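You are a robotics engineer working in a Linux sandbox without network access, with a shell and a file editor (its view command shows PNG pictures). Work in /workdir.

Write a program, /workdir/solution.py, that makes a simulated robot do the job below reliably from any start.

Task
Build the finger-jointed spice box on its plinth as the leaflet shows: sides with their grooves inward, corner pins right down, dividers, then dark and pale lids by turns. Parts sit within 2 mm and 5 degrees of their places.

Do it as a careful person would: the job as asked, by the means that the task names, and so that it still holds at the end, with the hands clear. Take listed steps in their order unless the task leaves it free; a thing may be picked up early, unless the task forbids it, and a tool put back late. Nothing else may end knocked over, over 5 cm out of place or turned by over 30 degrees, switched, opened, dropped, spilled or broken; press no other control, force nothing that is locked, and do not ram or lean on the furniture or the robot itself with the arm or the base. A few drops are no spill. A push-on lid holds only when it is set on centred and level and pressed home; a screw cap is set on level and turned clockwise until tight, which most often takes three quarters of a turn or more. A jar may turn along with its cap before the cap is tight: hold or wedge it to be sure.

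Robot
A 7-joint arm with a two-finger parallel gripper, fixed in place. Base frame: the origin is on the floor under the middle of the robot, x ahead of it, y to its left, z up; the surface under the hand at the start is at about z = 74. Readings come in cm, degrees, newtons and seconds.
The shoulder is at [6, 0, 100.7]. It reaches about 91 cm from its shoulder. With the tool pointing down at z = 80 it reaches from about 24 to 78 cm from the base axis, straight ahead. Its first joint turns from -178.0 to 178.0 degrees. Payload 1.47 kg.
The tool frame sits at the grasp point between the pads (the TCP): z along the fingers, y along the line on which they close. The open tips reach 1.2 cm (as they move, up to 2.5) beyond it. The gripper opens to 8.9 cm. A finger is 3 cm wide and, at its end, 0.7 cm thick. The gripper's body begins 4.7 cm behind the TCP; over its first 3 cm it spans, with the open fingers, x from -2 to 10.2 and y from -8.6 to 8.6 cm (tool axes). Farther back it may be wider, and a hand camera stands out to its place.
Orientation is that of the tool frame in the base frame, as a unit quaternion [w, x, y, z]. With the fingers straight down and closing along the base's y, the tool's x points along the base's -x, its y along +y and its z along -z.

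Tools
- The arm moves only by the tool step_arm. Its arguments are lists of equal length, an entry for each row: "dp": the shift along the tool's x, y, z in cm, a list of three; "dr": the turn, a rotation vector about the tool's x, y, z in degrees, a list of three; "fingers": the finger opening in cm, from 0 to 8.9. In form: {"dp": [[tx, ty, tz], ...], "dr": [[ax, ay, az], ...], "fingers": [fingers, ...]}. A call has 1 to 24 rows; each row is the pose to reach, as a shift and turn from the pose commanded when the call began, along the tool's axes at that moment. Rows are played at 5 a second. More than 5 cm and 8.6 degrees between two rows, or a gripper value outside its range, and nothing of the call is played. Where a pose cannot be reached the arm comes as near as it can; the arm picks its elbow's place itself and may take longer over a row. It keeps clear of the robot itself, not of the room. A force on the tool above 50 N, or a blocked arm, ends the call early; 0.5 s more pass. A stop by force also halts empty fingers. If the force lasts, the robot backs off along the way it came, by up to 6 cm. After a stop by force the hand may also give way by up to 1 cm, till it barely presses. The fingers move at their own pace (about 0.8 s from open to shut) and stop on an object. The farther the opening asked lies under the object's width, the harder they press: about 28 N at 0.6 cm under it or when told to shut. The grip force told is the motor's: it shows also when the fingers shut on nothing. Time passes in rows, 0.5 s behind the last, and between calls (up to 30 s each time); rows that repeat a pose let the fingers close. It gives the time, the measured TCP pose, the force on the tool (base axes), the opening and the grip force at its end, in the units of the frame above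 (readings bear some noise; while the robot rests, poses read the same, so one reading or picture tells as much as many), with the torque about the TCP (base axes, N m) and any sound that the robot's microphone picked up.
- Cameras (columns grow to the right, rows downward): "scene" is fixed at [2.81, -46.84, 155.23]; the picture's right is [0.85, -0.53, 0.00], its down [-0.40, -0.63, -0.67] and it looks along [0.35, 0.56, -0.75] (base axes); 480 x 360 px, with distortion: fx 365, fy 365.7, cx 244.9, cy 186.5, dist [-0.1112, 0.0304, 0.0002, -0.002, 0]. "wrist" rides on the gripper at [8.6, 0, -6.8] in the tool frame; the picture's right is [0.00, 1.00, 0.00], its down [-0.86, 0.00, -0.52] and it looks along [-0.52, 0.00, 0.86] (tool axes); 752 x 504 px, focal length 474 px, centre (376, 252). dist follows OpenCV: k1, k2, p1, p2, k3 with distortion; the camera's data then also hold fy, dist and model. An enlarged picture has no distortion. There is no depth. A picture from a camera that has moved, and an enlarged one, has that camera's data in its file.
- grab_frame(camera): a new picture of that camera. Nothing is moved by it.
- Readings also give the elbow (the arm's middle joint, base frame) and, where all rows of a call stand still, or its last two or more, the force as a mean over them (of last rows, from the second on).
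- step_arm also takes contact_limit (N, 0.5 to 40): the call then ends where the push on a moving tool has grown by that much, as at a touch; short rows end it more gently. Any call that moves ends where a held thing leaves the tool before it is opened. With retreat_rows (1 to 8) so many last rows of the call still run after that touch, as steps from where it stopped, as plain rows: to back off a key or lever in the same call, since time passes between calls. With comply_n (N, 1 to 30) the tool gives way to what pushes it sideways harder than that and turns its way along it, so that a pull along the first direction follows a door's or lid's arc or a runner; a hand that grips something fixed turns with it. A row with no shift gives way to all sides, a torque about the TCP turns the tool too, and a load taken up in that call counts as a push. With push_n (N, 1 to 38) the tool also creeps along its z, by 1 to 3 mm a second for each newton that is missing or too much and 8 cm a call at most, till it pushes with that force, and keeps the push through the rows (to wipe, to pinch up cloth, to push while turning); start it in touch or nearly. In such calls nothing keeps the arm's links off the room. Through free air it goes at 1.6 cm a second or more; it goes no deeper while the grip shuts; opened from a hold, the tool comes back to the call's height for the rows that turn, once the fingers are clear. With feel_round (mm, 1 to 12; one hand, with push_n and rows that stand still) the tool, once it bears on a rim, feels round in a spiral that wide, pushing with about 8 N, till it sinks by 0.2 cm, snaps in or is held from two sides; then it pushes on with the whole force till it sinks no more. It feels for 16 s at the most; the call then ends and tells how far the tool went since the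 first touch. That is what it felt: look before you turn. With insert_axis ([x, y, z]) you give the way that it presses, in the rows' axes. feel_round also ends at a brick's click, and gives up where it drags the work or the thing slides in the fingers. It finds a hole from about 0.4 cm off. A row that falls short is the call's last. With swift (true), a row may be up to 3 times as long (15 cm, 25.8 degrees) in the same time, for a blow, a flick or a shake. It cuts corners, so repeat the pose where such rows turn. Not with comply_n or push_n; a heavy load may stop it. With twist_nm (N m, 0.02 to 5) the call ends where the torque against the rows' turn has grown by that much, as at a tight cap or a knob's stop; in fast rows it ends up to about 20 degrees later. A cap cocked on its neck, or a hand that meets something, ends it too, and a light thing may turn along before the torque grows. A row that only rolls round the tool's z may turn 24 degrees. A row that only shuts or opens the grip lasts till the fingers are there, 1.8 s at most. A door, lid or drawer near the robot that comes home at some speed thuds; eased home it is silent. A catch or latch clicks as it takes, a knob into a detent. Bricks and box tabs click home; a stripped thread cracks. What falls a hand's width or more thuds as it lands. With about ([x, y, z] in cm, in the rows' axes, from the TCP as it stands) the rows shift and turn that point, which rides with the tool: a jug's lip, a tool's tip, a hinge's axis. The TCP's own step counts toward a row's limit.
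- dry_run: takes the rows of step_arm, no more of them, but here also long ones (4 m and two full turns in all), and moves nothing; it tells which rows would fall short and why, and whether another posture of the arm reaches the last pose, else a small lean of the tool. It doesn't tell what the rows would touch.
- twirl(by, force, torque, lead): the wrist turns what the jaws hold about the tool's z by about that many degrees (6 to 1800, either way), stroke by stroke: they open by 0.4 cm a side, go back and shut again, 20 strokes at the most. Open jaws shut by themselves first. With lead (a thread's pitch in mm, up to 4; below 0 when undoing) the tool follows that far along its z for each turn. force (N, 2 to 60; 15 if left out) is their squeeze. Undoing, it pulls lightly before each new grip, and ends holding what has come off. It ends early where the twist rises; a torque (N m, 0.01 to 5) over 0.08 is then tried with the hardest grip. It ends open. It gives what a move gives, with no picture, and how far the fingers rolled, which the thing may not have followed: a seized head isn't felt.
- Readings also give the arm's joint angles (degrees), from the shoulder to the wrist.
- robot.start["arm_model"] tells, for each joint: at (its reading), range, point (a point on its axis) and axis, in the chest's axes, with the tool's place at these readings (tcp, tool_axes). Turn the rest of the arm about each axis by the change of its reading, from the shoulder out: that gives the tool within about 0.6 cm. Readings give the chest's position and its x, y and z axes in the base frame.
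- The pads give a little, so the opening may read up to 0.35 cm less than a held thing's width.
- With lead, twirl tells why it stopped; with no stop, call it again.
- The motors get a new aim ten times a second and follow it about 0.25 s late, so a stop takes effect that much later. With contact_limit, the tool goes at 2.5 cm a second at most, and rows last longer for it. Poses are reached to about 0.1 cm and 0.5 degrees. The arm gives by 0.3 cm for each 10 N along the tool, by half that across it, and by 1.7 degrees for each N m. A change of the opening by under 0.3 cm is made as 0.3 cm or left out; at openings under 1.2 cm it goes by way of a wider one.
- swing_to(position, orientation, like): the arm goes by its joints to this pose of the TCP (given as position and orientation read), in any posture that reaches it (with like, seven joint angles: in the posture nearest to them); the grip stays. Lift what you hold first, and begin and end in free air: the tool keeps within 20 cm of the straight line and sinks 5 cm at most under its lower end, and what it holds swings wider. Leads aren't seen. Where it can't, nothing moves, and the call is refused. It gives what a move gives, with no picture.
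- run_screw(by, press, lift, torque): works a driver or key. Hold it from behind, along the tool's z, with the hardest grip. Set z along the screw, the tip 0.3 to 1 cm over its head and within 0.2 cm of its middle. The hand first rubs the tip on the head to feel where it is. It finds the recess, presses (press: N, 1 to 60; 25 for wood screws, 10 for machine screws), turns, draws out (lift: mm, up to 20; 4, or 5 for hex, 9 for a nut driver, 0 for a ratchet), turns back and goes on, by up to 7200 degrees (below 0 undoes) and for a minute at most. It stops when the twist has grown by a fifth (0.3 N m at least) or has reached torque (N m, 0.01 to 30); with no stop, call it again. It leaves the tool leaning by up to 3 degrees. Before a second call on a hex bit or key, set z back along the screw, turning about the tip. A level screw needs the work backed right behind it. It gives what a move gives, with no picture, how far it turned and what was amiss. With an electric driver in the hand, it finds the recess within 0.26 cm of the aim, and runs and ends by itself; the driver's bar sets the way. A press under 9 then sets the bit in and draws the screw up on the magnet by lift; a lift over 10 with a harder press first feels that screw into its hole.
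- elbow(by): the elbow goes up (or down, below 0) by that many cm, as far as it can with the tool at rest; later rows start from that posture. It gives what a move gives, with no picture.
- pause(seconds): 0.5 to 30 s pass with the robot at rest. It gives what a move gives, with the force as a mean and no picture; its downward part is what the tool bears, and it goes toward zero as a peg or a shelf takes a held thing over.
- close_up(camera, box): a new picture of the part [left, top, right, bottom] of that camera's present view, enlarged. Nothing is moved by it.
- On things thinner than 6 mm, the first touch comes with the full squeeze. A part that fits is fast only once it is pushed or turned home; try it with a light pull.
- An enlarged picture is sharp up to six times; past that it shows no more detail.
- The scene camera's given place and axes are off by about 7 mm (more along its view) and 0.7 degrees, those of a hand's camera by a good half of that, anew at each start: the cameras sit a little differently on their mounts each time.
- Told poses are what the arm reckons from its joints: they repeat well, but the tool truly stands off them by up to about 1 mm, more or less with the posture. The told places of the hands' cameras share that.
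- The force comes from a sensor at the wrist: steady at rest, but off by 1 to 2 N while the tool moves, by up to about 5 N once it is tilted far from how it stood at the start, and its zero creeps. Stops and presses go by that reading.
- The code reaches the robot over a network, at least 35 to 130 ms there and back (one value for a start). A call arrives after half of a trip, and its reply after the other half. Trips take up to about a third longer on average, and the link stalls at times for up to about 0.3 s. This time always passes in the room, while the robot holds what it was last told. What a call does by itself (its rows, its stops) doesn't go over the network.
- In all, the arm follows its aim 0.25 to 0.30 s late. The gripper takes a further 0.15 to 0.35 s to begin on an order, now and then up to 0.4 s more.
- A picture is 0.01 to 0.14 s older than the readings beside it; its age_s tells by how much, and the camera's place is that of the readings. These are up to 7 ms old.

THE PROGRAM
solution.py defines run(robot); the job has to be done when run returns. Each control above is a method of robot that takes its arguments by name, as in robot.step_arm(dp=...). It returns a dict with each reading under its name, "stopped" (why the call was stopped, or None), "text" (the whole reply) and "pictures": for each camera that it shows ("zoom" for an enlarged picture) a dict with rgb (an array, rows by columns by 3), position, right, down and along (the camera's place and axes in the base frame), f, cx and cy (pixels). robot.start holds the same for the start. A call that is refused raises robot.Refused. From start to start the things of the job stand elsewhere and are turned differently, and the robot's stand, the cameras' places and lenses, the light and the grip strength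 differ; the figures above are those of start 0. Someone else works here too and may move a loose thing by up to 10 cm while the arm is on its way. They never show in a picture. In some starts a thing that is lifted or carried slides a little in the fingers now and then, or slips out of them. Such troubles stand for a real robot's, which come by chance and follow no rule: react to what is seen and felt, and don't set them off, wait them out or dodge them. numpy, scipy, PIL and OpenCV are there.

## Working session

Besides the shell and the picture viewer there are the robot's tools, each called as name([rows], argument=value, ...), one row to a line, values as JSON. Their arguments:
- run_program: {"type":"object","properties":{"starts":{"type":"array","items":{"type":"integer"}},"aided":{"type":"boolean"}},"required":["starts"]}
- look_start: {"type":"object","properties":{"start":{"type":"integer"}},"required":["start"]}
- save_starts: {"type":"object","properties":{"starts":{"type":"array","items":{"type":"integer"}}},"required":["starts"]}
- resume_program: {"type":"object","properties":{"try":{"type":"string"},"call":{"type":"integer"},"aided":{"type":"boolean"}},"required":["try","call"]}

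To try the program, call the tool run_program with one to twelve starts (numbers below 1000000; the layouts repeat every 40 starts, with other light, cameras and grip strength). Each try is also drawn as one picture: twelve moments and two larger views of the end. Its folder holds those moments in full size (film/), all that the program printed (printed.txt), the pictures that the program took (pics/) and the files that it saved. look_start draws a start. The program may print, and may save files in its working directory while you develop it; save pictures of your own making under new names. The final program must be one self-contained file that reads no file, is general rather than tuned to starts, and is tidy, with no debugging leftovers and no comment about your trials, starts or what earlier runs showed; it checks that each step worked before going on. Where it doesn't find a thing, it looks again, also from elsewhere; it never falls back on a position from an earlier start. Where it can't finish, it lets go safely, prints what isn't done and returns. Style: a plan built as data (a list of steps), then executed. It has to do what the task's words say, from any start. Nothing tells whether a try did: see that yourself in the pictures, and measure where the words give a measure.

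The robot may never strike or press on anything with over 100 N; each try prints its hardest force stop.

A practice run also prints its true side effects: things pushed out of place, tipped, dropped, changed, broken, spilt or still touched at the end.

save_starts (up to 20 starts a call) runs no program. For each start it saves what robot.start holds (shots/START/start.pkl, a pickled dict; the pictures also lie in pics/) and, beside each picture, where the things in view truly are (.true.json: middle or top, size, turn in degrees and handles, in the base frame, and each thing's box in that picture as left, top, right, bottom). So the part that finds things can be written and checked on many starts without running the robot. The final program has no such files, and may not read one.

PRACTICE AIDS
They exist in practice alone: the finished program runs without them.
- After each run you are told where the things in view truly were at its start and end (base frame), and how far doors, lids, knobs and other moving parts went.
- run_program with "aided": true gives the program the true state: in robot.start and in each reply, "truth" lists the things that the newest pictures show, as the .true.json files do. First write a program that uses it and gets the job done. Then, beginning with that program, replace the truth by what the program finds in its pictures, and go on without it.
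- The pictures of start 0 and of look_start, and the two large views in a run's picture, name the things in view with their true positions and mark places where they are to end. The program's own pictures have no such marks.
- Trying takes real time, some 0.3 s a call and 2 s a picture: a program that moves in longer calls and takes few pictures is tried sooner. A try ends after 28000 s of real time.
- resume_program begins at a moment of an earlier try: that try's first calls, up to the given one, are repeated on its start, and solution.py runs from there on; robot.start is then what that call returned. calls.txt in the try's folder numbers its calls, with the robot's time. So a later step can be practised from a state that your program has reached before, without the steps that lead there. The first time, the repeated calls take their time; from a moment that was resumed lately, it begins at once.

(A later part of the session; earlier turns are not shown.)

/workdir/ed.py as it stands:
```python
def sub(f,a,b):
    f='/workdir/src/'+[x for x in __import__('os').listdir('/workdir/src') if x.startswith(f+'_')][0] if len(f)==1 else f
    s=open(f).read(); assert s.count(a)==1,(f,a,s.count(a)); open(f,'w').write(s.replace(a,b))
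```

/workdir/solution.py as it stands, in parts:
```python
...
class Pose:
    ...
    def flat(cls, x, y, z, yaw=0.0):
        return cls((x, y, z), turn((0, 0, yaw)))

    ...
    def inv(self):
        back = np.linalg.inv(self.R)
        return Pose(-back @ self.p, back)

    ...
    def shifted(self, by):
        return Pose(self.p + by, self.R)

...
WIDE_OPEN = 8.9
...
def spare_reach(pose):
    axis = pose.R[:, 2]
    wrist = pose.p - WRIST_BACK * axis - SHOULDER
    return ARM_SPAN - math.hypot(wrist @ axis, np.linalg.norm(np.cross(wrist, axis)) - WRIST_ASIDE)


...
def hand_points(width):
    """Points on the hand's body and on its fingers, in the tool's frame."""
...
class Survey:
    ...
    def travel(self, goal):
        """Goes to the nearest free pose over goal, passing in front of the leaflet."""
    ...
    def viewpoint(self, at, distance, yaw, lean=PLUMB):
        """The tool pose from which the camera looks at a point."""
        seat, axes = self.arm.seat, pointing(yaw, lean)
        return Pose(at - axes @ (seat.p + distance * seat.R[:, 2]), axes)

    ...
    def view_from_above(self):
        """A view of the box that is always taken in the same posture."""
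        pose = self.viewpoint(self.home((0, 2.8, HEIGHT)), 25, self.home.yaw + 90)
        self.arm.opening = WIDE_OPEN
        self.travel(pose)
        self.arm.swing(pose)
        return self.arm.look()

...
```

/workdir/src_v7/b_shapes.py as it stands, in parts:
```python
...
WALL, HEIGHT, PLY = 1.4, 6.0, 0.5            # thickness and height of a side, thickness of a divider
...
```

resume_program(try="047_start127", call=374)

```text
start 127: the program ran to its end; ended at 661 s after 1 calls; force stops 0; side effects: none; picture: runs/048_start127/film.png
truly, at the start (base frame, cm): long finger-jointed side middle [45.6, 38.4, 77.4], turned 91.0 degrees; short finger-jointed side middle [34.2, 38.3, 77.4], turned 91.0 degrees; long finger-jointed side middle [51.3, 38.5, 77.4], turned 91.0 degrees; short finger-jointed side middle [39.9, 38.4, 77.4], turned 91.0 degrees; long divider middle [56.8, 38.5, 76.7], turned -89.0 degrees; cross divider middle [33.5, -17.7, 77.1], turned -92.0 degrees; cross divider middle [38.3, -17.8, 77.1], turned -92.0 degrees; cross divider middle [43.1, -18.0, 77.1], turned -92.0 degrees; brass corner pin middle [30.7, -32.3, 78.8], turned -95.0 degrees; brass corner pin middle [35.5, -32.7, 78.8], turned -95.0 degrees; brass corner pin middle [30.3, -37.1, 78.8], turned -95.0 degrees; brass corner pin middle [35.1, -37.5, 78.8], turned -95.0 degrees; walnut bay lid middle [69.3, -23.2, 75.6], turned 4.0 degrees; pine bay lid middle [57.1, -16.8, 75.6], turned -71.0 degrees; walnut bay lid middle [47.1, -35.4, 75.6], turned -101.0 degrees; pine bay lid middle [57.5, -31.8, 75.6], turned 76.0 degrees
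truly, at the end (base frame, cm): long finger-jointed side middle [52.8, 5.3, 79.3], turned 90.0 degrees; short finger-jointed side middle [46.9, -6.2, 79.3], turned 0.0 degrees; long finger-jointed side middle [40.9, 5.3, 79.3], turned -90.0 degrees; short finger-jointed side middle [46.8, 16.7, 79.3], turned -180.0 degrees; long divider middle [46.8, 5.3, 79.1], turned -90.0 degrees; cross divider middle [46.8, 5.3, 79.5], turned 0.0 degrees; cross divider middle [38.2, -17.8, 77.1], turned -92.0 degrees; cross divider middle [43.0, -18.0, 77.1], turned -92.0 degrees; brass corner pin middle [52.7, 16.7, 79.6], turned -3.0 degrees; brass corner pin middle [52.8, -6.1, 79.7], turned -34.0 degrees; brass corner pin middle [40.9, 16.7, 79.6], turned -4.0 degrees; brass corner pin middle [41.0, -6.1, 79.7], turned -34.0 degrees; walnut bay lid middle [69.3, -23.2, 75.6], turned 4.0 degrees; pine bay lid middle [57.1, -16.8, 75.6], turned -71.0 degrees; walnut bay lid middle [47.1, -35.4, 75.6], turned -101.0 degrees; pine bay lid middle [57.5, -31.8, 75.6], turned 76.0 degrees
t: 659.8
position: [40.16, 5.26, 97.03]
orientation: [-0.002, 0.963, 0.0, 0.268]
contact_force: [-0.8, -0.1, 1.4]
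mean force: [-1.17, -0.23, 1.64]
wrist_torque: [-0.01, 0.0, 0.03]
width: 8.88
grip_force: 0.0
joint angles: [-12.6, -51.9, 26.8, 165.9, 28.6, 33.9, -9.3]
elbow: [-13.2, 6.71, 122.51]
joints allow a turn about the tool's z of: [20.0, -230.0]
chest position: [-0.01, -0.0, 100.69]
chest axes: [[1.0, 0.0, 0.0], [0.0, 1.0, 0.0], [0.0, 0.0, 1.0]]
t: 660.9
position: [40.17, 5.26, 97.02]
orientation: [-0.002, 0.964, 0.0, 0.267]
contact_force: [-0.8, -0.3, 1.6]
mean force: [-0.79, -0.08, 1.41]
wrist_torque: [0.02, 0.01, 0.04]
width: 8.88
grip_force: 0.0
joint angles: [-12.6, -51.9, 26.8, 165.8, 28.6, 33.9, -9.3]
elbow: [-13.1, 6.68, 122.51]
chest position: [-0.01, -0.0, 100.69]
chest axes: [[1.0, 0.0, 0.0], [0.0, 1.0, 0.0], [0.0, 0.0, 1.0]]
```

```bash
cd /workdir; cp solution_v7.py solution.py; cat $(ls -d runs/048*)/printed.txt; python3 - <<'EOF'
from PIL import Image
import glob
f=sorted(glob.glob('runs/048_start127/film/*.png'))[-1]
M=Image.new('RGB',(1600,600)); M.paste(Image.open(f).convert('RGB').resize((800,600)),(0,0)); M.paste(Image.open('runs/047_start127/pics/000_scene.png').convert('RGB').resize((800,600)),(800,0)); M.save('pics/c.png')
EOF
cat runs/047_start127/pics/000_scene.json
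```

```text
t: 659.8
position: [40.16, 5.26, 97.03]
orientation: [-0.002, 0.963, 0.0, 0.268]
contact_force: [-0.8, -0.1, 1.4]
mean force: [-1.17, -0.23, 1.64]
wrist_torque: [-0.01, 0.0, 0.03]
width: 8.88
grip_force: 0.0
joint angles: [-12.6, -51.9, 26.8, 165.9, 28.6, 33.9, -9.3]
elbow: [-13.2, 6.71, 122.51]
joints allow a turn about the tool's z of: [20.0, -230.0]
chest position: [-0.01, -0.0, 100.69]
chest axes: [[1.0, 0.0, 0.0], [0.0, 1.0, 0.0], [0.0, 0.0, 1.0]]
t: 660.9
position: [40.17, 5.26, 97.02]
orientation: [-0.002, 0.964, 0.0, 0.267]
contact_force: [-0.8, -0.3, 1.6]
mean force: [-0.79, -0.08, 1.41]
wrist_torque: [0.02, 0.01, 0.04]
width: 8.88
grip_force: 0.0
joint angles: [-12.6, -51.9, 26.8, 165.8, 28.6, 33.9, -9.3]
elbow: [-13.1, 6.68, 122.51]
chest position: [-0.01, -0.0, 100.69]
chest axes: [[1.0, 0.0, 0.0], [0.0, 1.0, 0.0], [0.0, 0.0, 1.0]]
{"position": [7.93, 70.42, 152.16], "right": [-0.8952, -0.4457, 0.0], "down": [-0.3061, 0.6147, -0.727], "along": [0.324, -0.6508, -0.6866], "f": 344.1, "cx": 244.9, "cy": 186.5, "fy": 344.8, "dist": [-0.1112, 0.0304, 0.0002, -0.002, 0], "model": "radial", "age_s": 0.041}
```

View /workdir/pics/c.png

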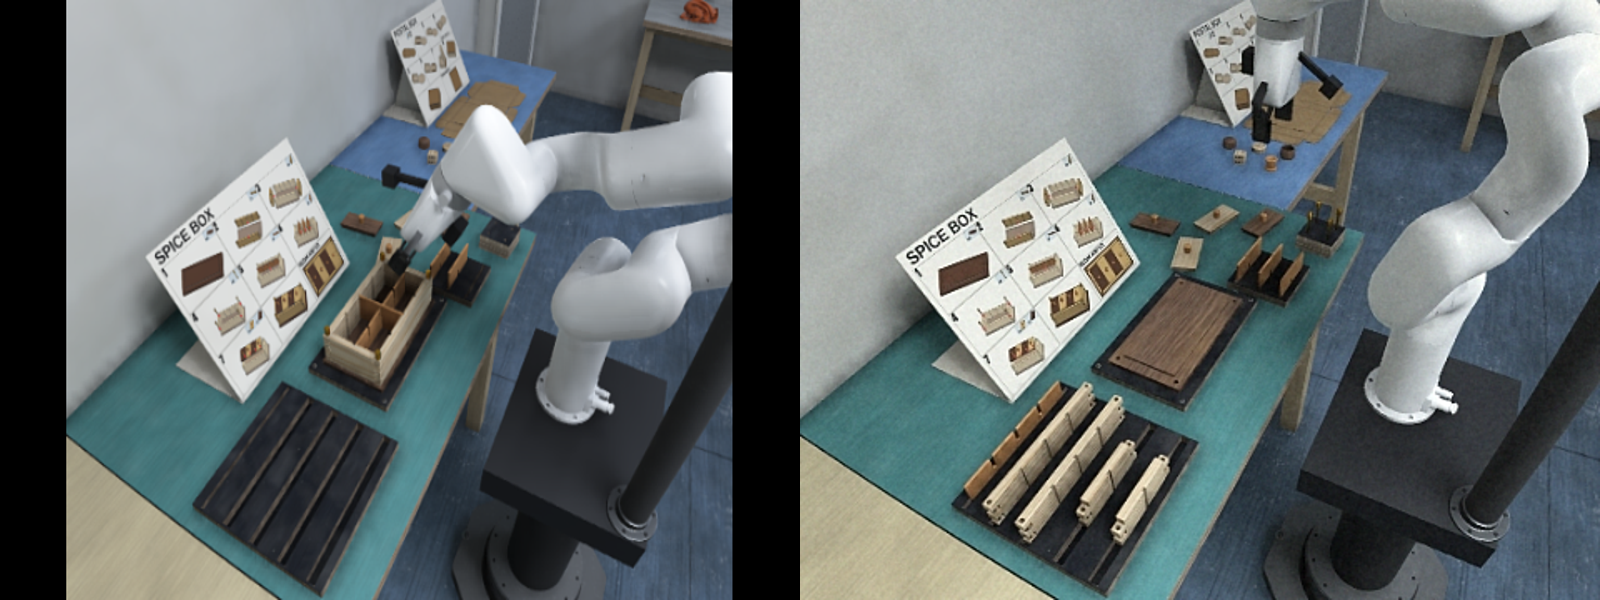

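View /workdir/pics/b.png

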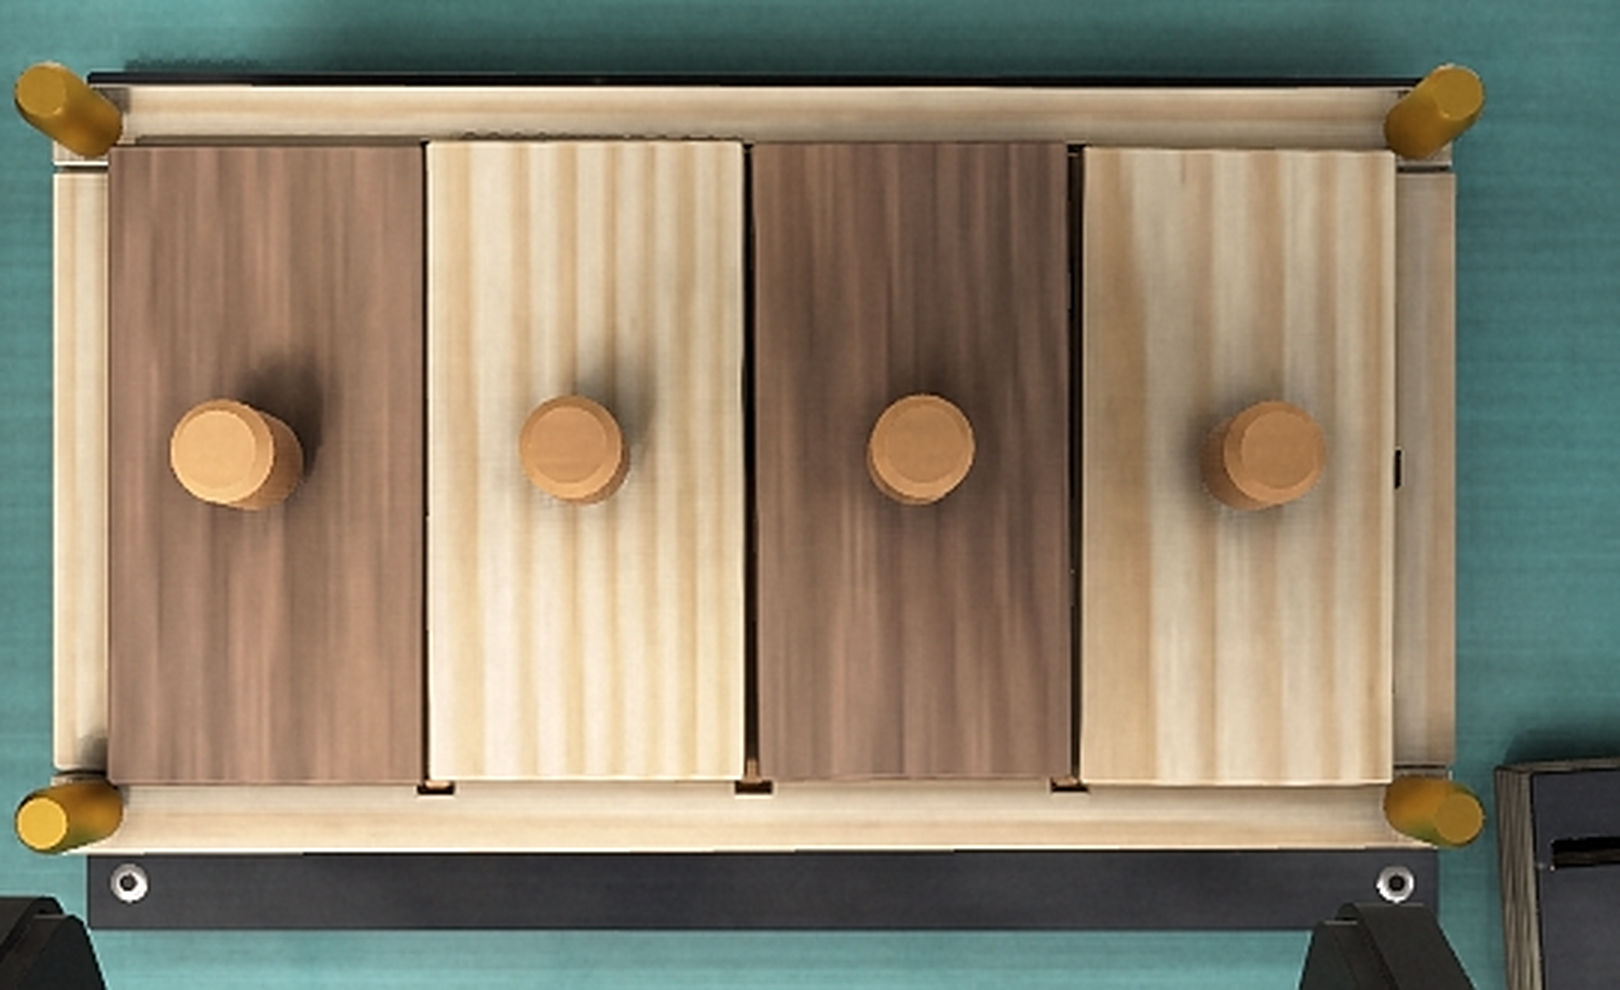

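```bash
cd /workdir; python3 - <<'EOF'
from ed import sub
sub('g', '''        """A view of the box that is always taken in the same posture."""
        pose = self.viewpoint(self.home((0, 2.8, HEIGHT)), 25, self.home.yaw + 90)
        self.arm.opening = WIDE_OPEN
        self.travel(pose)
''', '''        """A view of the box that is always taken in the same posture. The last bit is swung, to keep the elbow off the mast."""
        pose = self.viewpoint(self.home((0, 2.8, HEIGHT)), 25, self.home.yaw + 90)
        self.arm.opening = WIDE_OPEN
        self.travel(pose.shifted(-8 * self.home.R[:, 1]))
''')
EOF
python3 build.py final; cp solution.py solution_v8.py; diff solution_v7.py solution.py; grep -n '"leaflet"' -A3 src/b_shapes.py; export OMP_NUM_THREADS=1; python3 - <<'EOF'
import numpy as np, solution_v8 as S
P=S.Pose
class A: seat=P((8.6,0,-6.8),np.array([[0,1,0],[-0.86,0,-0.52],[-0.52,0,0.86]]).T)
class V(S.Survey):
    def __init__(s): s.arm=A
v=V()
for x,y,yaw in ((46.8,5.3,90),(41.8,10.3,90),(51.8,20.3,90),(46.8,30.3,90),(32.9,47.4,135),(29.4,50.9,135)):
    home=P.flat(x,y,76.15,yaw); pose=v.viewpoint(home((0,2.8,S.HEIGHT)),25,yaw+90); out=pose.shifted(-8*home.R[:,1])
    pts=home.inv(out(np.vstack(S.hand_points(8.9))))
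    print((x,y),'tcp in box frame',home.inv(out.p).round(1),'spare reach',round(S.spare_reach(out),1),'farthest y',pts[:,1].min().round(1),'lowest z',pts[:,2].min().round(1))
EOF
grep -h "leaflet" runs/04*/log.txt | head -3
```

```text
1872 lines
1252c1252
<         """A view of the box that is always taken in the same posture."""
---
>         """A view of the box that is always taken in the same posture. The last bit is swung, to keep the elbow off the mast."""
1255c1255
<         self.travel(pose)
---
>         self.travel(pose.shifted(-8 * self.home.R[:, 1]))
190:    "leaflet": leaflet_shape(),
191-    "bench": Shape().solid("mat", [block(400.0, 400.0, (-10.0, 0.0))]),
192-    "rack": Shape().board("dark", [block(26.2, 27.0, (-0.4, 1.4))], 0.0, 0.5),
193-    "small rack": Shape().board("dark", [block(12.8, 13.2, (-0.4, 1.4))], 0.0, 0.5),
(46.8, 5.3) tcp in box frame [ 0.  -1.4 20.9] spare reach 37.8 farthest y -8.1 lowest z 18.8
(41.8, 10.3) tcp in box frame [-0.  -1.4 20.9] spare reach 40.7 farthest y -8.1 lowest z 18.8
(51.8, 20.3) tcp in box frame [-0.  -1.4 20.9] spare reach 28.8 farthest y -8.1 lowest z 18.8
(46.8, 30.3) tcp in box frame [-0.  -1.4 20.9] spare reach 26.8 farthest y -8.1 lowest z 18.8
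(32.9, 47.4) tcp in box frame [ 0.  -1.4 20.9] spare reach 25.4 farthest y -8.1 lowest z 18.8
(29.4, 50.9) tcp in box frame [ 0.  -1.4 20.9] spare reach 23.6 farthest y -8.1 lowest z 18.8
```

run_program(starts=[135,137,138,139,140,141,142,143,144,145,167,174])

```text
start 135: the program ran to its end; ended at 994 s after 569 calls; force stops 0; side effects: none; picture: runs/049_start135/film.png
truly, at the start (base frame, cm): long finger-jointed side middle [40.5, 43.1, 77.4], turned 95.0 degrees; short finger-jointed side middle [29.1, 42.0, 77.4], turned 95.0 degrees; long finger-jointed side middle [46.2, 43.6, 77.4], turned 95.0 degrees; short finger-jointed side middle [34.8, 42.6, 77.4], turned 95.0 degrees; long divider middle [51.6, 44.2, 76.7], turned -85.0 degrees; cross divider middle [28.3, -16.0, 77.1], turned -84.0 degrees; cross divider middle [33.1, -15.5, 77.1], turned -84.0 degrees; cross divider middle [37.8, -15.0, 77.1], turned -84.0 degrees; brass corner pin middle [29.7, -26.8, 78.8], turned -100.0 degrees; brass corner pin middle [34.4, -27.6, 78.8], turned -100.0 degrees; brass corner pin middle [28.8, -31.5, 78.8], turned -100.0 degrees; brass corner pin middle [33.6, -32.3, 78.8], turned -100.0 degrees; walnut bay lid middle [55.1, -12.2, 75.6], turned -90.0 degrees; pine bay lid middle [46.4, -14.8, 75.6], turned -81.0 degrees; walnut bay lid middle [44.2, -32.6, 75.6], turned 160.0 degrees; pine bay lid middle [69.9, -17.6, 75.6], turned 31.0 degrees
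truly, at the end (base frame, cm): long finger-jointed side middle [47.8, 10.2, 79.3], turned 90.0 degrees; short finger-jointed side middle [41.8, -1.2, 79.3], turned 0.0 degrees; long finger-jointed side middle [35.9, 10.3, 79.3], turned -90.0 degrees; short finger-jointed side middle [41.8, 21.8, 79.3], turned -180.0 degrees; cross divider middle [41.8, 10.3, 79.5], turned 0.0 degrees; cross divider middle [41.8, 15.8, 79.6], turned 0.0 degrees; cross divider middle [41.8, 4.8, 79.5], turned 0.0 degrees; brass corner pin middle [35.9, -1.2, 79.6], turned -35.0 degrees; brass corner pin middle [47.7, -1.2, 79.6], turned -72.0 degrees; brass corner pin middle [35.9, 21.7, 79.6], turned -8.0 degrees; brass corner pin middle [47.7, 21.7, 79.6], turned -10.0 degrees; walnut bay lid middle [41.8, 7.6, 83.3], turned 0.0 degrees; pine bay lid middle [41.8, 13.0, 83.3], turned 0.0 degrees; walnut bay lid middle [41.8, 18.6, 83.3], turned -179.0 degrees; pine bay lid middle [41.9, 2.0, 83.3], turned 0.0 degrees; walnut plinth middle [41.8, 10.3, 75.8], turned -90.0 degrees
the box is built

start 137: the program ran to its end; ended at 1173 s after 662 calls; force stops 0; side effects: none; picture: runs/049_start137/film.png
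truly, at the start (base frame, cm): long finger-jointed side middle [5.7, 63.2, 77.4], turned 137.0 degrees; short finger-jointed side middle [-2.1, 54.9, 77.4], turned 137.0 degrees; long finger-jointed side middle [9.6, 67.4, 77.4], turned 137.0 degrees; short finger-jointed side middle [1.8, 59.0, 77.4], turned 137.0 degrees; long divider middle [13.4, 71.4, 76.7], turned -43.0 degrees; cross divider middle [37.6, 16.7, 77.1], turned -35.0 degrees; cross divider middle [40.3, 20.7, 77.1], turned -35.0 degrees; cross divider middle [43.1, 24.6, 77.1], turned -35.0 degrees; brass corner pin middle [45.8, 9.1, 78.8], turned -53.0 degrees; brass corner pin middle [49.6, 12.0, 78.8], turned -53.0 degrees; brass corner pin middle [48.7, 5.2, 78.8], turned -53.0 degrees; brass corner pin middle [52.5, 8.1, 78.8], turned -53.0 degrees; walnut bay lid middle [51.1, 42.7, 75.6], turned -55.0 degrees; pine bay lid middle [49.5, 29.7, 75.6], turned -41.0 degrees; walnut bay lid middle [59.8, 16.9, 75.6], turned 139.0 degrees; pine bay lid middle [70.1, 28.9, 75.6], turned 54.0 degrees
truly, at the end (base frame, cm): long finger-jointed side middle [33.5, 48.1, 79.3], turned 135.0 degrees; short finger-jointed side middle [37.6, 35.8, 79.3], turned 45.0 degrees; long finger-jointed side middle [25.2, 39.7, 79.3], turned -45.0 degrees; short finger-jointed side middle [21.2, 52.0, 79.3], turned -135.0 degrees; cross divider middle [29.3, 43.9, 79.5], turned 45.0 degrees; cross divider middle [25.4, 47.8, 79.5], turned 45.0 degrees; cross divider middle [33.2, 40.0, 79.6], turned 45.0 degrees; brass corner pin middle [33.4, 31.6, 79.6], turned -8.0 degrees; brass corner pin middle [41.6, 40.0, 79.6], turned -35.0 degrees; brass corner pin middle [17.1, 47.8, 79.6], turned 19.0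 degrees; brass corner pin middle [25.4, 56.2, 79.7], turned 18.0 degrees; walnut bay lid middle [31.3, 42.0, 83.3], turned 45.0 degrees; pine bay lid middle [27.4, 45.9, 83.3], turned 45.0 degrees; walnut bay lid middle [23.5, 49.8, 83.3], turned -135.0 degrees; pine bay lid middle [35.2, 38.1, 83.3], turned 45.0 degrees; walnut plinth middle [29.4, 43.9, 75.8], turned -45.0 degrees
pale lid on bay 2: stopped in row 4: the held thing left the tool; the commanded pose is now the measured one
pale lid on bay 4: the pale lid is not where it was seen
the box is built

start 138: the program ran to its end; ended at 2596 s after 1244 calls; force stops 0; side effects: none; picture: runs/049_start138/film.png
truly, at the start (base frame, cm): long finger-jointed side middle [44.2, 47.4, 77.4], turned 83.0 degrees; short finger-jointed side middle [32.9, 48.8, 77.4], turned 83.0 degrees; long finger-jointed side middle [49.9, 46.7, 77.4], turned 83.0 degrees; short finger-jointed side middle [38.5, 48.1, 77.4], turned 83.0 degrees; long divider middle [55.3, 46.0, 76.7], turned -97.0 degrees; cross divider middle [30.4, -8.9, 77.1], turned -101.0 degrees; cross divider middle [35.1, -9.8, 77.1], turned -101.0 degrees; cross divider middle [39.8, -10.7, 77.1], turned -101.0 degrees; brass corner pin middle [37.9, -23.5, 78.8], turned -67.0 degrees; brass corner pin middle [42.3, -21.6, 78.8], turned -67.0 degrees; brass corner pin middle [39.8, -27.9, 78.8], turned -67.0 degrees; brass corner pin middle [44.2, -26.0, 78.8], turned -67.0 degrees; walnut bay lid middle [68.3, -8.0, 75.6], turned -29.0 degrees; pine bay lid middle [53.7, -10.2, 75.6], turned -105.0 degrees; walnut bay lid middle [51.0, -23.2, 75.6], turned -90.0 degrees; pine bay lid middle [63.8, -23.4, 75.6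], turned 112.0 degrees
truly, at the end (base frame, cm): long finger-jointed side middle [52.8, 15.3, 79.3], turned 90.0 degrees; short finger-jointed side middle [46.8, 26.8, 79.3], turned -180.0 degrees; long finger-jointed side middle [40.9, 15.3, 79.3], turned -90.0 degrees; short finger-jointed side middle [46.8, 3.8, 79.3], turned 0.0 degrees; cross divider middle [46.8, 20.8, 79.6], turned -180.0 degrees; cross divider middle [46.8, 15.3, 79.5], turned -180.0 degrees; cross divider middle [46.8, 9.8, 79.6], turned 0.0 degrees; brass corner pin middle [40.9, 3.9, 79.6], turned -34.0 degrees; brass corner pin middle [40.9, 26.7, 79.6], turned -8.0 degrees; brass corner pin middle [52.7, 3.9, 79.7], turned -34.0 degrees; brass corner pin middle [52.7, 26.8, 79.7], turned -6.0 degrees; walnut bay lid middle [46.8, 23.6, 83.3], turned 0.0 degrees; pine bay lid middle [46.8, 7.1, 83.2], turned 0.0 degrees; walnut bay lid middle [46.8, 12.6, 83.3], turned 0.0 degrees; pine bay lid middle [46.8, 18.1, 83.3], turned -180.0 degrees; walnut plinth middle [46.8, 15.3, 75.8], turned -90.0 degrees
long divider: stopped in row 6: the held thing left the tool; the commanded pose is now the measured one
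cross divider 1: stopped in row 5: the held thing left the tool; the commanded pose is now the measured one
cross divider 1: the cross divider is not where it was seen
cross divider 2: the cross divider does not go in
the box is built

start 139: the program ran to its end; ended at 1148 s after 639 calls; force stops 0; side effects: none; picture: runs/049_start139/film.png
truly, at the start (base frame, cm): long finger-jointed side middle [43.2, 37.6, 77.4], turned 82.0 degrees; short finger-jointed side middle [31.9, 39.2, 77.4], turned 82.0 degrees; long finger-jointed side middle [48.8, 36.9, 77.4], turned 82.0 degrees; short finger-jointed side middle [37.5, 38.4, 77.4], turned 82.0 degrees; long divider middle [54.3, 36.1, 76.7], turned -98.0 degrees; cross divider middle [32.3, -18.1, 77.1], turned -94.0 degrees; cross divider middle [37.1, -18.4, 77.1], turned -94.0 degrees; cross divider middle [41.9, -18.7, 77.1], turned -94.0 degrees; brass corner pin middle [34.9, -30.2, 78.8], turned -96.0 degrees; brass corner pin middle [39.7, -30.7, 78.8], turned -96.0 degrees; brass corner pin middle [34.4, -34.9, 78.8], turned -96.0 degrees; brass corner pin middle [39.2, -35.5, 78.8], turned -96.0 degrees; walnut bay lid middle [63.6, -20.5, 75.6], turned -63.0 degrees; pine bay lid middle [51.2, -18.8, 75.6], turned -94.0 degrees; walnut bay lid middle [51.0, -32.5, 75.6], turned -88.0 degrees; pine bay lid middle [73.5, -34.0, 75.6], turned 77.0 degrees
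truly, at the end (base frame, cm): long finger-jointed side middle [52.8, 5.4, 79.3], turned 90.0 degrees; short finger-jointed side middle [46.8, -6.2, 79.3], turned 0.0 degrees; long finger-jointed side middle [40.9, 5.3, 79.3], turned -90.0 degrees; short finger-jointed side middle [46.8, 16.8, 79.3], turned -180.0 degrees; cross divider middle [46.8, 5.4, 79.5], turned 0.0 degrees; brass corner pin middle [52.7, -6.1, 79.7], turned -34.0 degrees; brass corner pin middle [52.7, 16.8, 79.7], turned -34.0 degrees; brass corner pin middle [40.9, 16.8, 79.7], turned -5.0 degrees; brass corner pin middle [40.9, -6.2, 79.7], turned -34.0 degrees; walnut bay lid middle [46.8, 13.6, 83.3], turned 0.0 degrees; pine bay lid middle [46.8, 8.1, 83.3], turned 0.0 degrees; walnut bay lid middle [46.8, 2.6, 83.3], turned 0.0 degrees; pine bay lid middle [46.8, -2.9, 83.3], turned 180.0 degrees; walnut plinth middle [46.8, 5.3, 75.8], turned -90.0 degrees; small slotted board middle [37.0, -18.4, 74.9], turned -94.0 degrees; leaflet middle [71.9, 10.4, 87.3], turned -86.0 degrees
pale lid on bay 4: stopped in row 7: the held thing left the tool; the commanded pose is now the measured one
the box is built

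start 140: the program ran to its end; ended at 1039 s after 570 calls; force stops 0; side effects: none; picture: runs/049_start140/film.png
truly, at the start (base frame, cm): long finger-jointed side middle [39.5, 47.4, 77.4], turned 91.0 degrees; short finger-jointed side middle [28.1, 47.2, 77.4], turned 91.0 degrees; long finger-jointed side middle [45.2, 47.5, 77.4], turned 91.0 degrees; short finger-jointed side middle [33.8, 47.3, 77.4], turned 91.0 degrees; long divider middle [50.7, 47.7, 76.7], turned -89.0 degrees; cross divider middle [27.2, -11.5, 77.1], turned -84.0 degrees; cross divider middle [32.0, -11.0, 77.1], turned -84.0 degrees; cross divider middle [36.8, -10.5, 77.1], turned -84.0 degrees; brass corner pin middle [33.7, -24.4, 78.8], turned -81.0 degrees; brass corner pin middle [38.5, -23.6, 78.8], turned -81.0 degrees; brass corner pin middle [34.5, -29.1, 78.8], turned -81.0 degrees; brass corner pin middle [39.2, -28.4, 78.8], turned -81.0 degrees; walnut bay lid middle [54.8, -11.3, 75.6], turned -82.0 degrees; pine bay lid middle [46.2, -7.3, 75.6], turned -97.0 degrees; walnut bay lid middle [46.5, -26.0, 75.6], turned -93.0 degrees; pine bay lid middle [66.9, -19.2, 75.6], turned 143.0 degrees
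truly, at the end (base frame, cm): long finger-jointed side middle [47.8, 15.3, 79.3], turned 90.0 degrees; short finger-jointed side middle [41.9, 26.8, 79.3], turned 180.0 degrees; long finger-jointed side middle [35.9, 15.4, 79.3], turned -90.0 degrees; short finger-jointed side middle [41.8, 3.8, 79.3], turned 0.0 degrees; cross divider middle [41.8, 15.3, 79.5], turned 0.0 degrees; cross divider middle [41.9, 20.8, 79.5], turned 0.0 degrees; cross divider middle [41.7, 9.8, 79.5], turned 0.0 degrees; brass corner pin middle [35.9, 3.9, 79.6], turned -55.0 degrees; brass corner pin middle [35.9, 26.8, 79.7], turned -24.0 degrees; brass corner pin middle [47.7, 3.8, 79.6], turned -19.0 degrees; brass corner pin middle [47.7, 26.7, 79.6], turned -25.0 degrees; walnut bay lid middle [41.8, 12.5, 83.3], turned 0.0 degrees; pine bay lid middle [41.8, 18.0, 83.3], turned -1.0 degrees; walnut bay lid middle [41.9, 23.6, 83.3], turned 0.0 degrees; pine bay lid middle [41.8, 7.0, 83.3], turned 180.0 degrees; walnut plinth middle [41.8, 15.3, 75.8], turned -90.0 degrees
the box is built

start 141: the program ran to its end; ended at 1005 s after 574 calls; force stops 0; side effects: none; picture: runs/049_start141/film.png
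truly, at the start (base frame, cm): long finger-jointed side middle [45.0, 47.2, 77.4], turned 85.0 degrees; short finger-jointed side middle [33.7, 48.1, 77.4], turned 85.0 degrees; long finger-jointed side middle [50.7, 46.7, 77.4], turned 85.0 degrees; short finger-jointed side middle [39.3, 47.6, 77.4], turned 85.0 degrees; long divider middle [56.2, 46.2, 76.7], turned -95.0 degrees; cross divider middle [34.7, -8.3, 77.1], turned -89.0 degrees; cross divider middle [39.5, -8.3, 77.1], turned -89.0 degrees; cross divider middle [44.3, -8.2, 77.1], turned -89.0 degrees; brass corner pin middle [29.9, -25.5, 78.8], turned -86.0 degrees; brass corner pin middle [34.7, -25.2, 78.8], turned -86.0 degrees; walnut bay lid middle [64.2, -7.4, 75.6], turned -92.0 degrees; pine bay lid middle [53.9, -8.5, 75.6], turned -76.0 degrees; walnut bay lid middle [43.7, -24.8, 75.6], turned 88.0 degrees; pine bay lid middle [62.1, -22.6, 75.6], turned -1.0 degrees; walnut plinth middle [46.8, 15.3, 75.8], turned -90.0 degrees; small slotted board middle [39.5, -8.3, 74.9], turned -89.0 degrees
truly, at the end (base frame, cm): long finger-jointed side middle [52.8, 15.3, 79.3], turned 90.0 degrees; short finger-jointed side middle [46.8, 26.7, 79.3], turned 180.0 degrees; long finger-jointed side middle [40.9, 15.3, 79.3], turned -90.0 degrees; short finger-jointed side middle [46.8, 3.8, 79.3], turned 0.0 degrees; cross divider middle [46.8, 15.3, 79.5], turned 0.0 degrees; cross divider middle [46.8, 20.8, 79.6], turned 0.0 degrees; cross divider middle [46.7, 9.7, 79.5], turned 0.0 degrees; brass corner pin middle [40.9, 3.8, 79.7], turned -33.0 degrees; brass corner pin middle [52.7, 26.7, 79.6], turned -27.0 degrees; brass corner pin middle [40.9, 26.7, 79.7], turned -2.0 degrees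; brass corner pin middle [52.8, 3.8, 79.7], turned -32.0 degrees; walnut bay lid middle [46.8, 12.6, 83.3], turned 0.0 degrees; pine bay lid middle [46.9, 18.0, 83.3], turned 0.0 degrees; walnut bay lid middle [46.8, 23.5, 83.3], turned 180.0 degrees; pine bay lid middle [46.8, 7.0, 83.3], turned -1.0 degrees; walnut plinth middle [46.8, 15.3, 75.8], turned -90.0 degrees
the box is built

start 142: the program ran to its end; ended at 1391 s after 783 calls; force stops 1, the hardest at 50 N; side effects: none; picture: runs/049_start142/film.png
truly, at the start (base frame, cm): long finger-jointed side middle [48.3, 55.5, 77.4], turned 89.0 degrees; short finger-jointed side middle [36.9, 55.7, 77.4], turned 89.0 degrees; long finger-jointed side middle [54.0, 55.4, 77.4], turned 89.0 degrees; short finger-jointed side middle [42.6, 55.6, 77.4], turned 89.0 degrees; long divider middle [59.5, 55.3, 76.7], turned -91.0 degrees; cross divider middle [38.4, 2.3, 77.1], turned -93.0 degrees; cross divider middle [43.2, 2.1, 77.1], turned -93.0 degrees; cross divider middle [48.0, 1.9, 77.1], turned -93.0 degrees; brass corner pin middle [34.9, -14.2, 78.8], turned -89.0 degrees; brass corner pin middle [39.7, -14.1, 78.8], turned -89.0 degrees; brass corner pin middle [35.0, -19.0, 78.8], turned -89.0 degrees; brass corner pin middle [39.8, -18.9, 78.8], turned -89.0 degrees; walnut bay lid middle [73.4, 5.7, 75.6], turned -169.0 degrees; pine bay lid middle [59.8, 0.9, 75.6], turned -80.0 degrees; walnut bay lid middle [48.1, -12.2, 75.6], turned -61.0 degrees; pine bay lid middle [79.7, -17.9, 75.6], turned -32.0 degrees
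truly, at the end (base frame, cm): long finger-jointed side middle [57.7, 25.2, 79.3], turned 90.0 degrees; short finger-jointed side middle [51.8, 36.7, 79.3], turned -180.0 degrees; long finger-jointed side middle [45.9, 25.2, 79.3], turned -90.0 degrees; short finger-jointed side middle [51.8, 13.7, 79.3], turned 0.0 degrees; cross divider middle [51.8, 25.3, 79.5], turned 0.0 degrees; cross divider middle [51.8, 19.7, 79.5], turned 0.0 degrees; brass corner pin middle [45.9, 13.8, 79.7], turned -28.0 degrees; brass corner pin middle [57.7, 13.7, 79.7], turned -3.0 degrees; brass corner pin middle [57.7, 36.7, 79.6], turned -34.0 degrees; brass corner pin middle [45.9, 36.7, 79.6], turned -35.0 degrees; walnut bay lid middle [51.8, 22.5, 83.3], turned -179.0 degrees; pine bay lid middle [51.8, 28.0, 83.3], turned 0.0 degrees; walnut bay lid middle [51.8, 33.5, 83.3], turned 0.0 degrees; pine bay lid middle [51.7, 17.0, 83.3], turned 0.0 degrees; walnut plinth middle [51.8, 25.3, 75.8], turned -90.0 degrees; small slotted board middle [43.1, 2.1, 74.9], turned -93.0 degrees
corner pin 4: the pin does not go in
corner pin 4: stopped in row 4: the force on the tool passed its limit at 50 N (the readings are from after the stop); the commanded pose is now the measured one
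cross divider 1: the cross divider is not where it was seen
the box is built

start 143: the program ran to its end; ended at 1031 s after 588 calls; force stops 0; side effects: none; picture: runs/049_start143/film.png
truly, at the start (base frame, cm): long finger-jointed side middle [41.9, 37.9, 77.4], turned 95.0 degrees; short finger-jointed side middle [30.5, 36.8, 77.4], turned 95.0 degrees; long finger-jointed side middle [47.5, 38.4, 77.4], turned 95.0 degrees; short finger-jointed side middle [36.2, 37.4, 77.4], turned 95.0 degrees; long divider middle [53.0, 39.0, 76.7], turned -85.0 degrees; cross divider middle [25.3, -20.8, 77.1], turned -76.0 degrees; cross divider middle [30.0, -19.6, 77.1], turned -76.0 degrees; cross divider middle [34.6, -18.5, 77.1], turned -76.0 degrees; brass corner pin middle [31.9, -32.5, 78.8], turned -103.0 degrees; brass corner pin middle [36.6, -33.6, 78.8], turned -103.0 degrees; brass corner pin middle [30.8, -37.2, 78.8], turned -103.0 degrees; brass corner pin middle [35.5, -38.3, 78.8], turned -103.0 degrees; walnut bay lid middle [54.7, -18.4, 75.6], turned -80.0 degrees; pine bay lid middle [45.9, -18.5, 75.6], turned -85.0 degrees; walnut bay lid middle [44.0, -34.7, 75.6], turned -91.0 degrees; pine bay lid middle [60.3, -37.0, 75.6], turned 113.0 degrees
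truly, at the end (base frame, cm): long finger-jointed side middle [47.7, 5.4, 79.3], turned 90.0 degrees; short finger-jointed side middle [41.8, -6.2, 79.3], turned 0.0 degrees; long finger-jointed side middle [35.9, 5.3, 79.3], turned -90.0 degrees; short finger-jointed side middle [41.8, 16.8, 79.3], turned -180.0 degrees; cross divider middle [41.8, 5.3, 79.5], turned 0.0 degrees; cross divider middle [41.8, 10.8, 79.5], turned 0.0 degrees; cross divider middle [41.8, -0.1, 79.5], turned 0.0 degrees; brass corner pin middle [35.9, -6.1, 79.7], turned -43.0 degrees; brass corner pin middle [47.7, -6.1, 79.6], turned -42.0 degrees; brass corner pin middle [35.8, 16.8, 79.7], turned -11.0 degrees; brass corner pin middle [47.7, 16.8, 79.7], turned -11.0 degrees; walnut bay lid middle [41.7, 2.6, 83.3], turned 0.0 degrees; pine bay lid middle [41.9, -3.0, 83.3], turned 0.0 degrees; walnut bay lid middle [41.8, 13.6, 83.3], turned 0.0 degrees; pine bay lid middle [41.8, 8.0, 83.3], turned -180.0 degrees; walnut plinth middle [41.8, 5.3, 75.8], turned -90.0 degrees
the box is built

start 144: the program ran to its end; ended at 1004 s after 573 calls; force stops 0; side effects: none; picture: runs/049_start144/film.png
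truly, at the start (base frame, cm): long finger-jointed side middle [3.8, 71.1, 77.4], turned 133.0 degrees; short finger-jointed side middle [-4.6, 63.4, 77.4], turned 133.0 degrees; long finger-jointed side middle [8.0, 75.0, 77.4], turned 133.0 degrees; short finger-jointed side middle [-0.4, 67.2, 77.4], turned 133.0 degrees; long divider middle [12.0, 78.7, 76.7], turned -47.0 degrees; cross divider middle [33.7, 21.4, 77.1], turned -50.0 degrees; cross divider middle [37.3, 24.5, 77.1], turned -50.0 degrees; cross divider middle [41.0, 27.6, 77.1], turned -50.0 degrees; brass corner pin middle [44.7, 10.6, 78.8], turned -44.0 degrees; brass corner pin middle [48.0, 14.0, 78.8], turned -44.0 degrees; brass corner pin middle [48.1, 7.3, 78.8], turned -44.0 degrees; brass corner pin middle [51.5, 10.7, 78.8], turned -44.0 degrees; walnut bay lid middle [54.5, 36.5, 75.6], turned -54.0 degrees; pine bay lid middle [45.8, 33.9, 75.6], turned -43.0 degrees; walnut bay lid middle [56.7, 20.3, 75.6], turned 158.0 degrees; pine bay lid middle [69.7, 32.9, 75.6], turned -137.0 degrees
truly, at the end (base frame, cm): long finger-jointed side middle [30.0, 51.6, 79.3], turned 135.0 degrees; short finger-jointed side middle [34.0, 39.3, 79.3], turned 45.0 degrees; long finger-jointed side middle [21.7, 43.3, 79.3], turned -45.0 degrees; short finger-jointed side middle [17.8, 55.6, 79.3], turned -135.0 degrees; cross divider middle [25.8, 47.4, 79.5], turned 45.0 degrees; cross divider middle [21.9, 51.3, 79.6], turned 45.0 degrees; cross divider middle [29.7, 43.5, 79.5], turned 45.0 degrees; brass corner pin middle [38.1, 43.5, 79.6], turned -33.0 degrees; brass corner pin middle [21.9, 59.7, 79.6], turned -2.0 degrees; brass corner pin middle [13.6, 51.4, 79.6], turned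 33.0 degrees; brass corner pin middle [29.8, 35.2, 79.6], turned 1.0 degrees; walnut bay lid middle [27.8, 45.5, 83.3], turned 44.0 degrees; pine bay lid middle [23.9, 49.4, 83.3], turned 45.0 degrees; walnut bay lid middle [20.0, 53.3, 83.3], turned -136.0 degrees; pine bay lid middle [31.7, 41.7, 83.3], turned -135.0 degrees; walnut plinth middle [25.8, 47.4, 75.8], turned -45.0 degrees
the box is built

start 145: the program ran to its end; ended at 1072 s after 609 calls; force stops 0; side effects: none; picture: runs/049_start145/film.png
truly, at the start (base frame, cm): long finger-jointed side middle [46.9, 36.7, 77.4], turned 80.0 degrees; short finger-jointed side middle [35.7, 38.8, 77.4], turned 80.0 degrees; long finger-jointed side middle [52.5, 35.7, 77.4], turned 80.0 degrees; short finger-jointed side middle [41.3, 37.7, 77.4], turned 80.0 degrees; long divider middle [57.9, 34.7, 76.7], turned -100.0 degrees; cross divider middle [32.9, -18.5, 77.1], turned -92.0 degrees; cross divider middle [37.7, -18.7, 77.1], turned -92.0 degrees; cross divider middle [42.5, -19.0, 77.1], turned -92.0 degrees; brass corner pin middle [31.6, -33.2, 78.8], turned -80.0 degrees; brass corner pin middle [36.4, -32.4, 78.8], turned -80.0 degrees; brass corner pin middle [32.5, -38.0, 78.8], turned -80.0 degrees; brass corner pin middle [37.2, -37.1, 78.8], turned -80.0 degrees; walnut bay lid middle [59.4, -17.0, 75.6], turned -81.0 degrees; pine bay lid middle [50.1, -20.4, 75.6], turned -93.0 degrees; walnut bay lid middle [47.6, -35.6, 75.6], turned -114.0 degrees; pine bay lid middle [62.0, -35.7, 75.6], turned 12.0 degrees
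truly, at the end (base frame, cm): long finger-jointed side middle [52.7, 5.3, 79.3], turned 90.0 degrees; short finger-jointed side middle [46.8, -6.2, 79.3], turned 0.0 degrees; long finger-jointed side middle [40.8, 5.3, 79.3], turned -90.0 degrees; short finger-jointed side middle [46.7, 16.7, 79.3], turned 180.0 degrees; cross divider middle [46.7, 5.3, 79.5], turned 0.0 degrees; cross divider middle [46.7, 10.8, 79.5], turned 0.0 degrees; cross divider middle [46.7, -0.2, 79.5], turned 0.0 degrees; brass corner pin middle [52.7, 16.7, 79.6], turned 18.0 degrees; brass corner pin middle [52.7, -6.2, 79.6], turned -19.0 degrees; brass corner pin middle [40.9, 16.7, 79.6], turned 11.0 degrees; brass corner pin middle [40.9, -6.2, 79.6], turned -18.0 degrees; walnut bay lid middle [46.7, 13.6, 83.3], turned -1.0 degrees; pine bay lid middle [46.8, -2.9, 83.3], turned 0.0 degrees; walnut bay lid middle [46.8, 2.6, 83.3], turned -1.0 degrees; pine bay lid middle [46.8, 8.0, 83.3], turned 1.0 degrees; walnut plinth middle [46.8, 5.3, 75.8], turned -90.0 degrees
the box is built

start 167: the program ran to its end; ended at 1224 s after 668 calls; force stops 0; side effects: none; picture: runs/049_start167/film.png
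truly, at the start (base frame, cm): long finger-jointed side middle [45.6, 38.4, 77.4], turned 90.0 degrees; short finger-jointed side middle [34.2, 38.3, 77.4], turned 90.0 degrees; long finger-jointed side middle [51.3, 38.4, 77.4], turned 90.0 degrees; short finger-jointed side middle [39.9, 38.3, 77.4], turned 90.0 degrees; long divider middle [56.8, 38.5, 76.7], turned -90.0 degrees; cross divider middle [33.5, -17.7, 77.1], turned -92.0 degrees; cross divider middle [38.3, -17.9, 77.1], turned -92.0 degrees; cross divider middle [43.0, -18.0, 77.1], turned -92.0 degrees; brass corner pin middle [30.7, -32.4, 78.8], turned -95.0 degrees; brass corner pin middle [35.5, -32.8, 78.8], turned -95.0 degrees; brass corner pin middle [30.3, -37.1, 78.8], turned -95.0 degrees; brass corner pin middle [35.1, -37.5, 78.8], turned -95.0 degrees; walnut bay lid middle [69.3, -23.3, 75.6], turned 4.0 degrees; pine bay lid middle [57.1, -16.8, 75.6], turned -71.0 degrees; walnut bay lid middle [47.1, -35.4, 75.6], turned -101.0 degrees; pine bay lid middle [57.5, -31.8, 75.6], turned 76.0 degrees
truly, at the end (base frame, cm): long finger-jointed side middle [52.7, 5.3, 79.3], turned 90.0 degrees; short finger-jointed side middle [46.8, -6.2, 79.3], turned 0.0 degrees; long finger-jointed side middle [40.9, 5.3, 79.3], turned -90.0 degrees; short finger-jointed side middle [46.8, 16.7, 79.3], turned -180.0 degrees; cross divider middle [46.8, 5.2, 79.5], turned 0.0 degrees; cross divider middle [46.8, 10.8, 79.6], turned 0.0 degrees; brass corner pin middle [52.7, 16.7, 79.7], turned -4.0 degrees; brass corner pin middle [52.7, -6.2, 79.7], turned -34.0 degrees; brass corner pin middle [40.9, 16.7, 79.6], turned -4.0 degrees; brass corner pin middle [40.9, -6.2, 79.6], turned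 -34.0 degrees; walnut bay lid middle [46.9, 2.5, 83.3], turned -1.0 degrees; pine bay lid middle [46.9, 8.0, 83.3], turned 0.0 degrees; walnut bay lid middle [46.8, 13.5, 83.3], turned 0.0 degrees; pine bay lid middle [46.8, -3.0, 83.3], turned 180.0 degrees; walnut plinth middle [46.8, 5.2, 75.8], turned -90.0 degrees; small slotted board middle [38.1, -17.8, 74.9], turned -92.0 degrees
pale lid on bay 2: stopped in row 5: the held thing left the tool; the commanded pose is now the measured one
pale lid on bay 2: the fingers missed the pale lid
the box is built

start 174: the program ran to its end; ended at 1057 s after 570 calls; force stops 0; side effects: none; picture: runs/049_start174/film.png
truly, at the start (base frame, cm): long finger-jointed side middle [45.3, 47.7, 77.4], turned 88.0 degrees; short finger-jointed side middle [33.9, 48.1, 77.4], turned 88.0 degrees; long finger-jointed side middle [51.0, 47.5, 77.4], turned 88.0 degrees; short finger-jointed side middle [39.6, 47.9, 77.4], turned 88.0 degrees; long divider middle [56.5, 47.3, 76.7], turned -92.0 degrees; cross divider middle [30.0, -8.7, 77.1], turned -87.0 degrees; cross divider middle [34.8, -8.4, 77.1], turned -87.0 degrees; cross divider middle [39.6, -8.1, 77.1], turned -87.0 degrees; brass corner pin middle [35.3, -21.2, 78.8], turned -92.0 degrees; brass corner pin middle [40.1, -21.3, 78.8], turned -92.0 degrees; brass corner pin middle [35.2, -26.0, 78.8], turned -92.0 degrees; brass corner pin middle [40.0, -26.1, 78.8], turned -92.0 degrees; walnut bay lid middle [67.4, -12.0, 75.6], turned 164.0 degrees; pine bay lid middle [50.7, -9.6, 75.6], turned -86.0 degrees; walnut bay lid middle [49.4, -25.1, 75.6], turned -75.0 degrees; pine bay lid middle [71.8, -26.3, 75.6], turned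 -2.0 degrees
truly, at the end (base frame, cm): long finger-jointed side middle [52.7, 15.2, 79.3], turned 90.0 degrees; short finger-jointed side middle [46.8, 26.7, 79.3], turned -180.0 degrees; long finger-jointed side middle [40.9, 15.2, 79.3], turned -90.0 degrees; short finger-jointed side middle [46.8, 3.7, 79.3], turned 0.0 degrees; cross divider middle [46.7, 15.2, 79.5], turned 0.0 degrees; cross divider middle [46.8, 20.7, 79.5], turned 0.0 degrees; brass corner pin middle [52.7, 26.7, 79.6], turned -30.0 degrees; brass corner pin middle [40.9, 26.7, 79.6], turned -28.0 degrees; brass corner pin middle [52.7, 3.8, 79.7], turned -56.0 degrees; brass corner pin middle [40.9, 3.8, 79.7], turned -58.0 degrees; walnut bay lid middle [46.9, 12.5, 83.3], turned -179.0 degrees; pine bay lid middle [46.7, 18.0, 83.3], turned -1.0 degrees; walnut bay lid middle [46.8, 23.5, 83.3], turned -1.0 degrees; pine bay lid middle [46.8, 7.0, 83.3], turned 0.0 degrees; walnut plinth middle [46.8, 15.3, 75.8], turned -90.0 degrees; small slotted board middle [34.6, -8.4, 74.9], turned -86.0 degrees
the box is built
```

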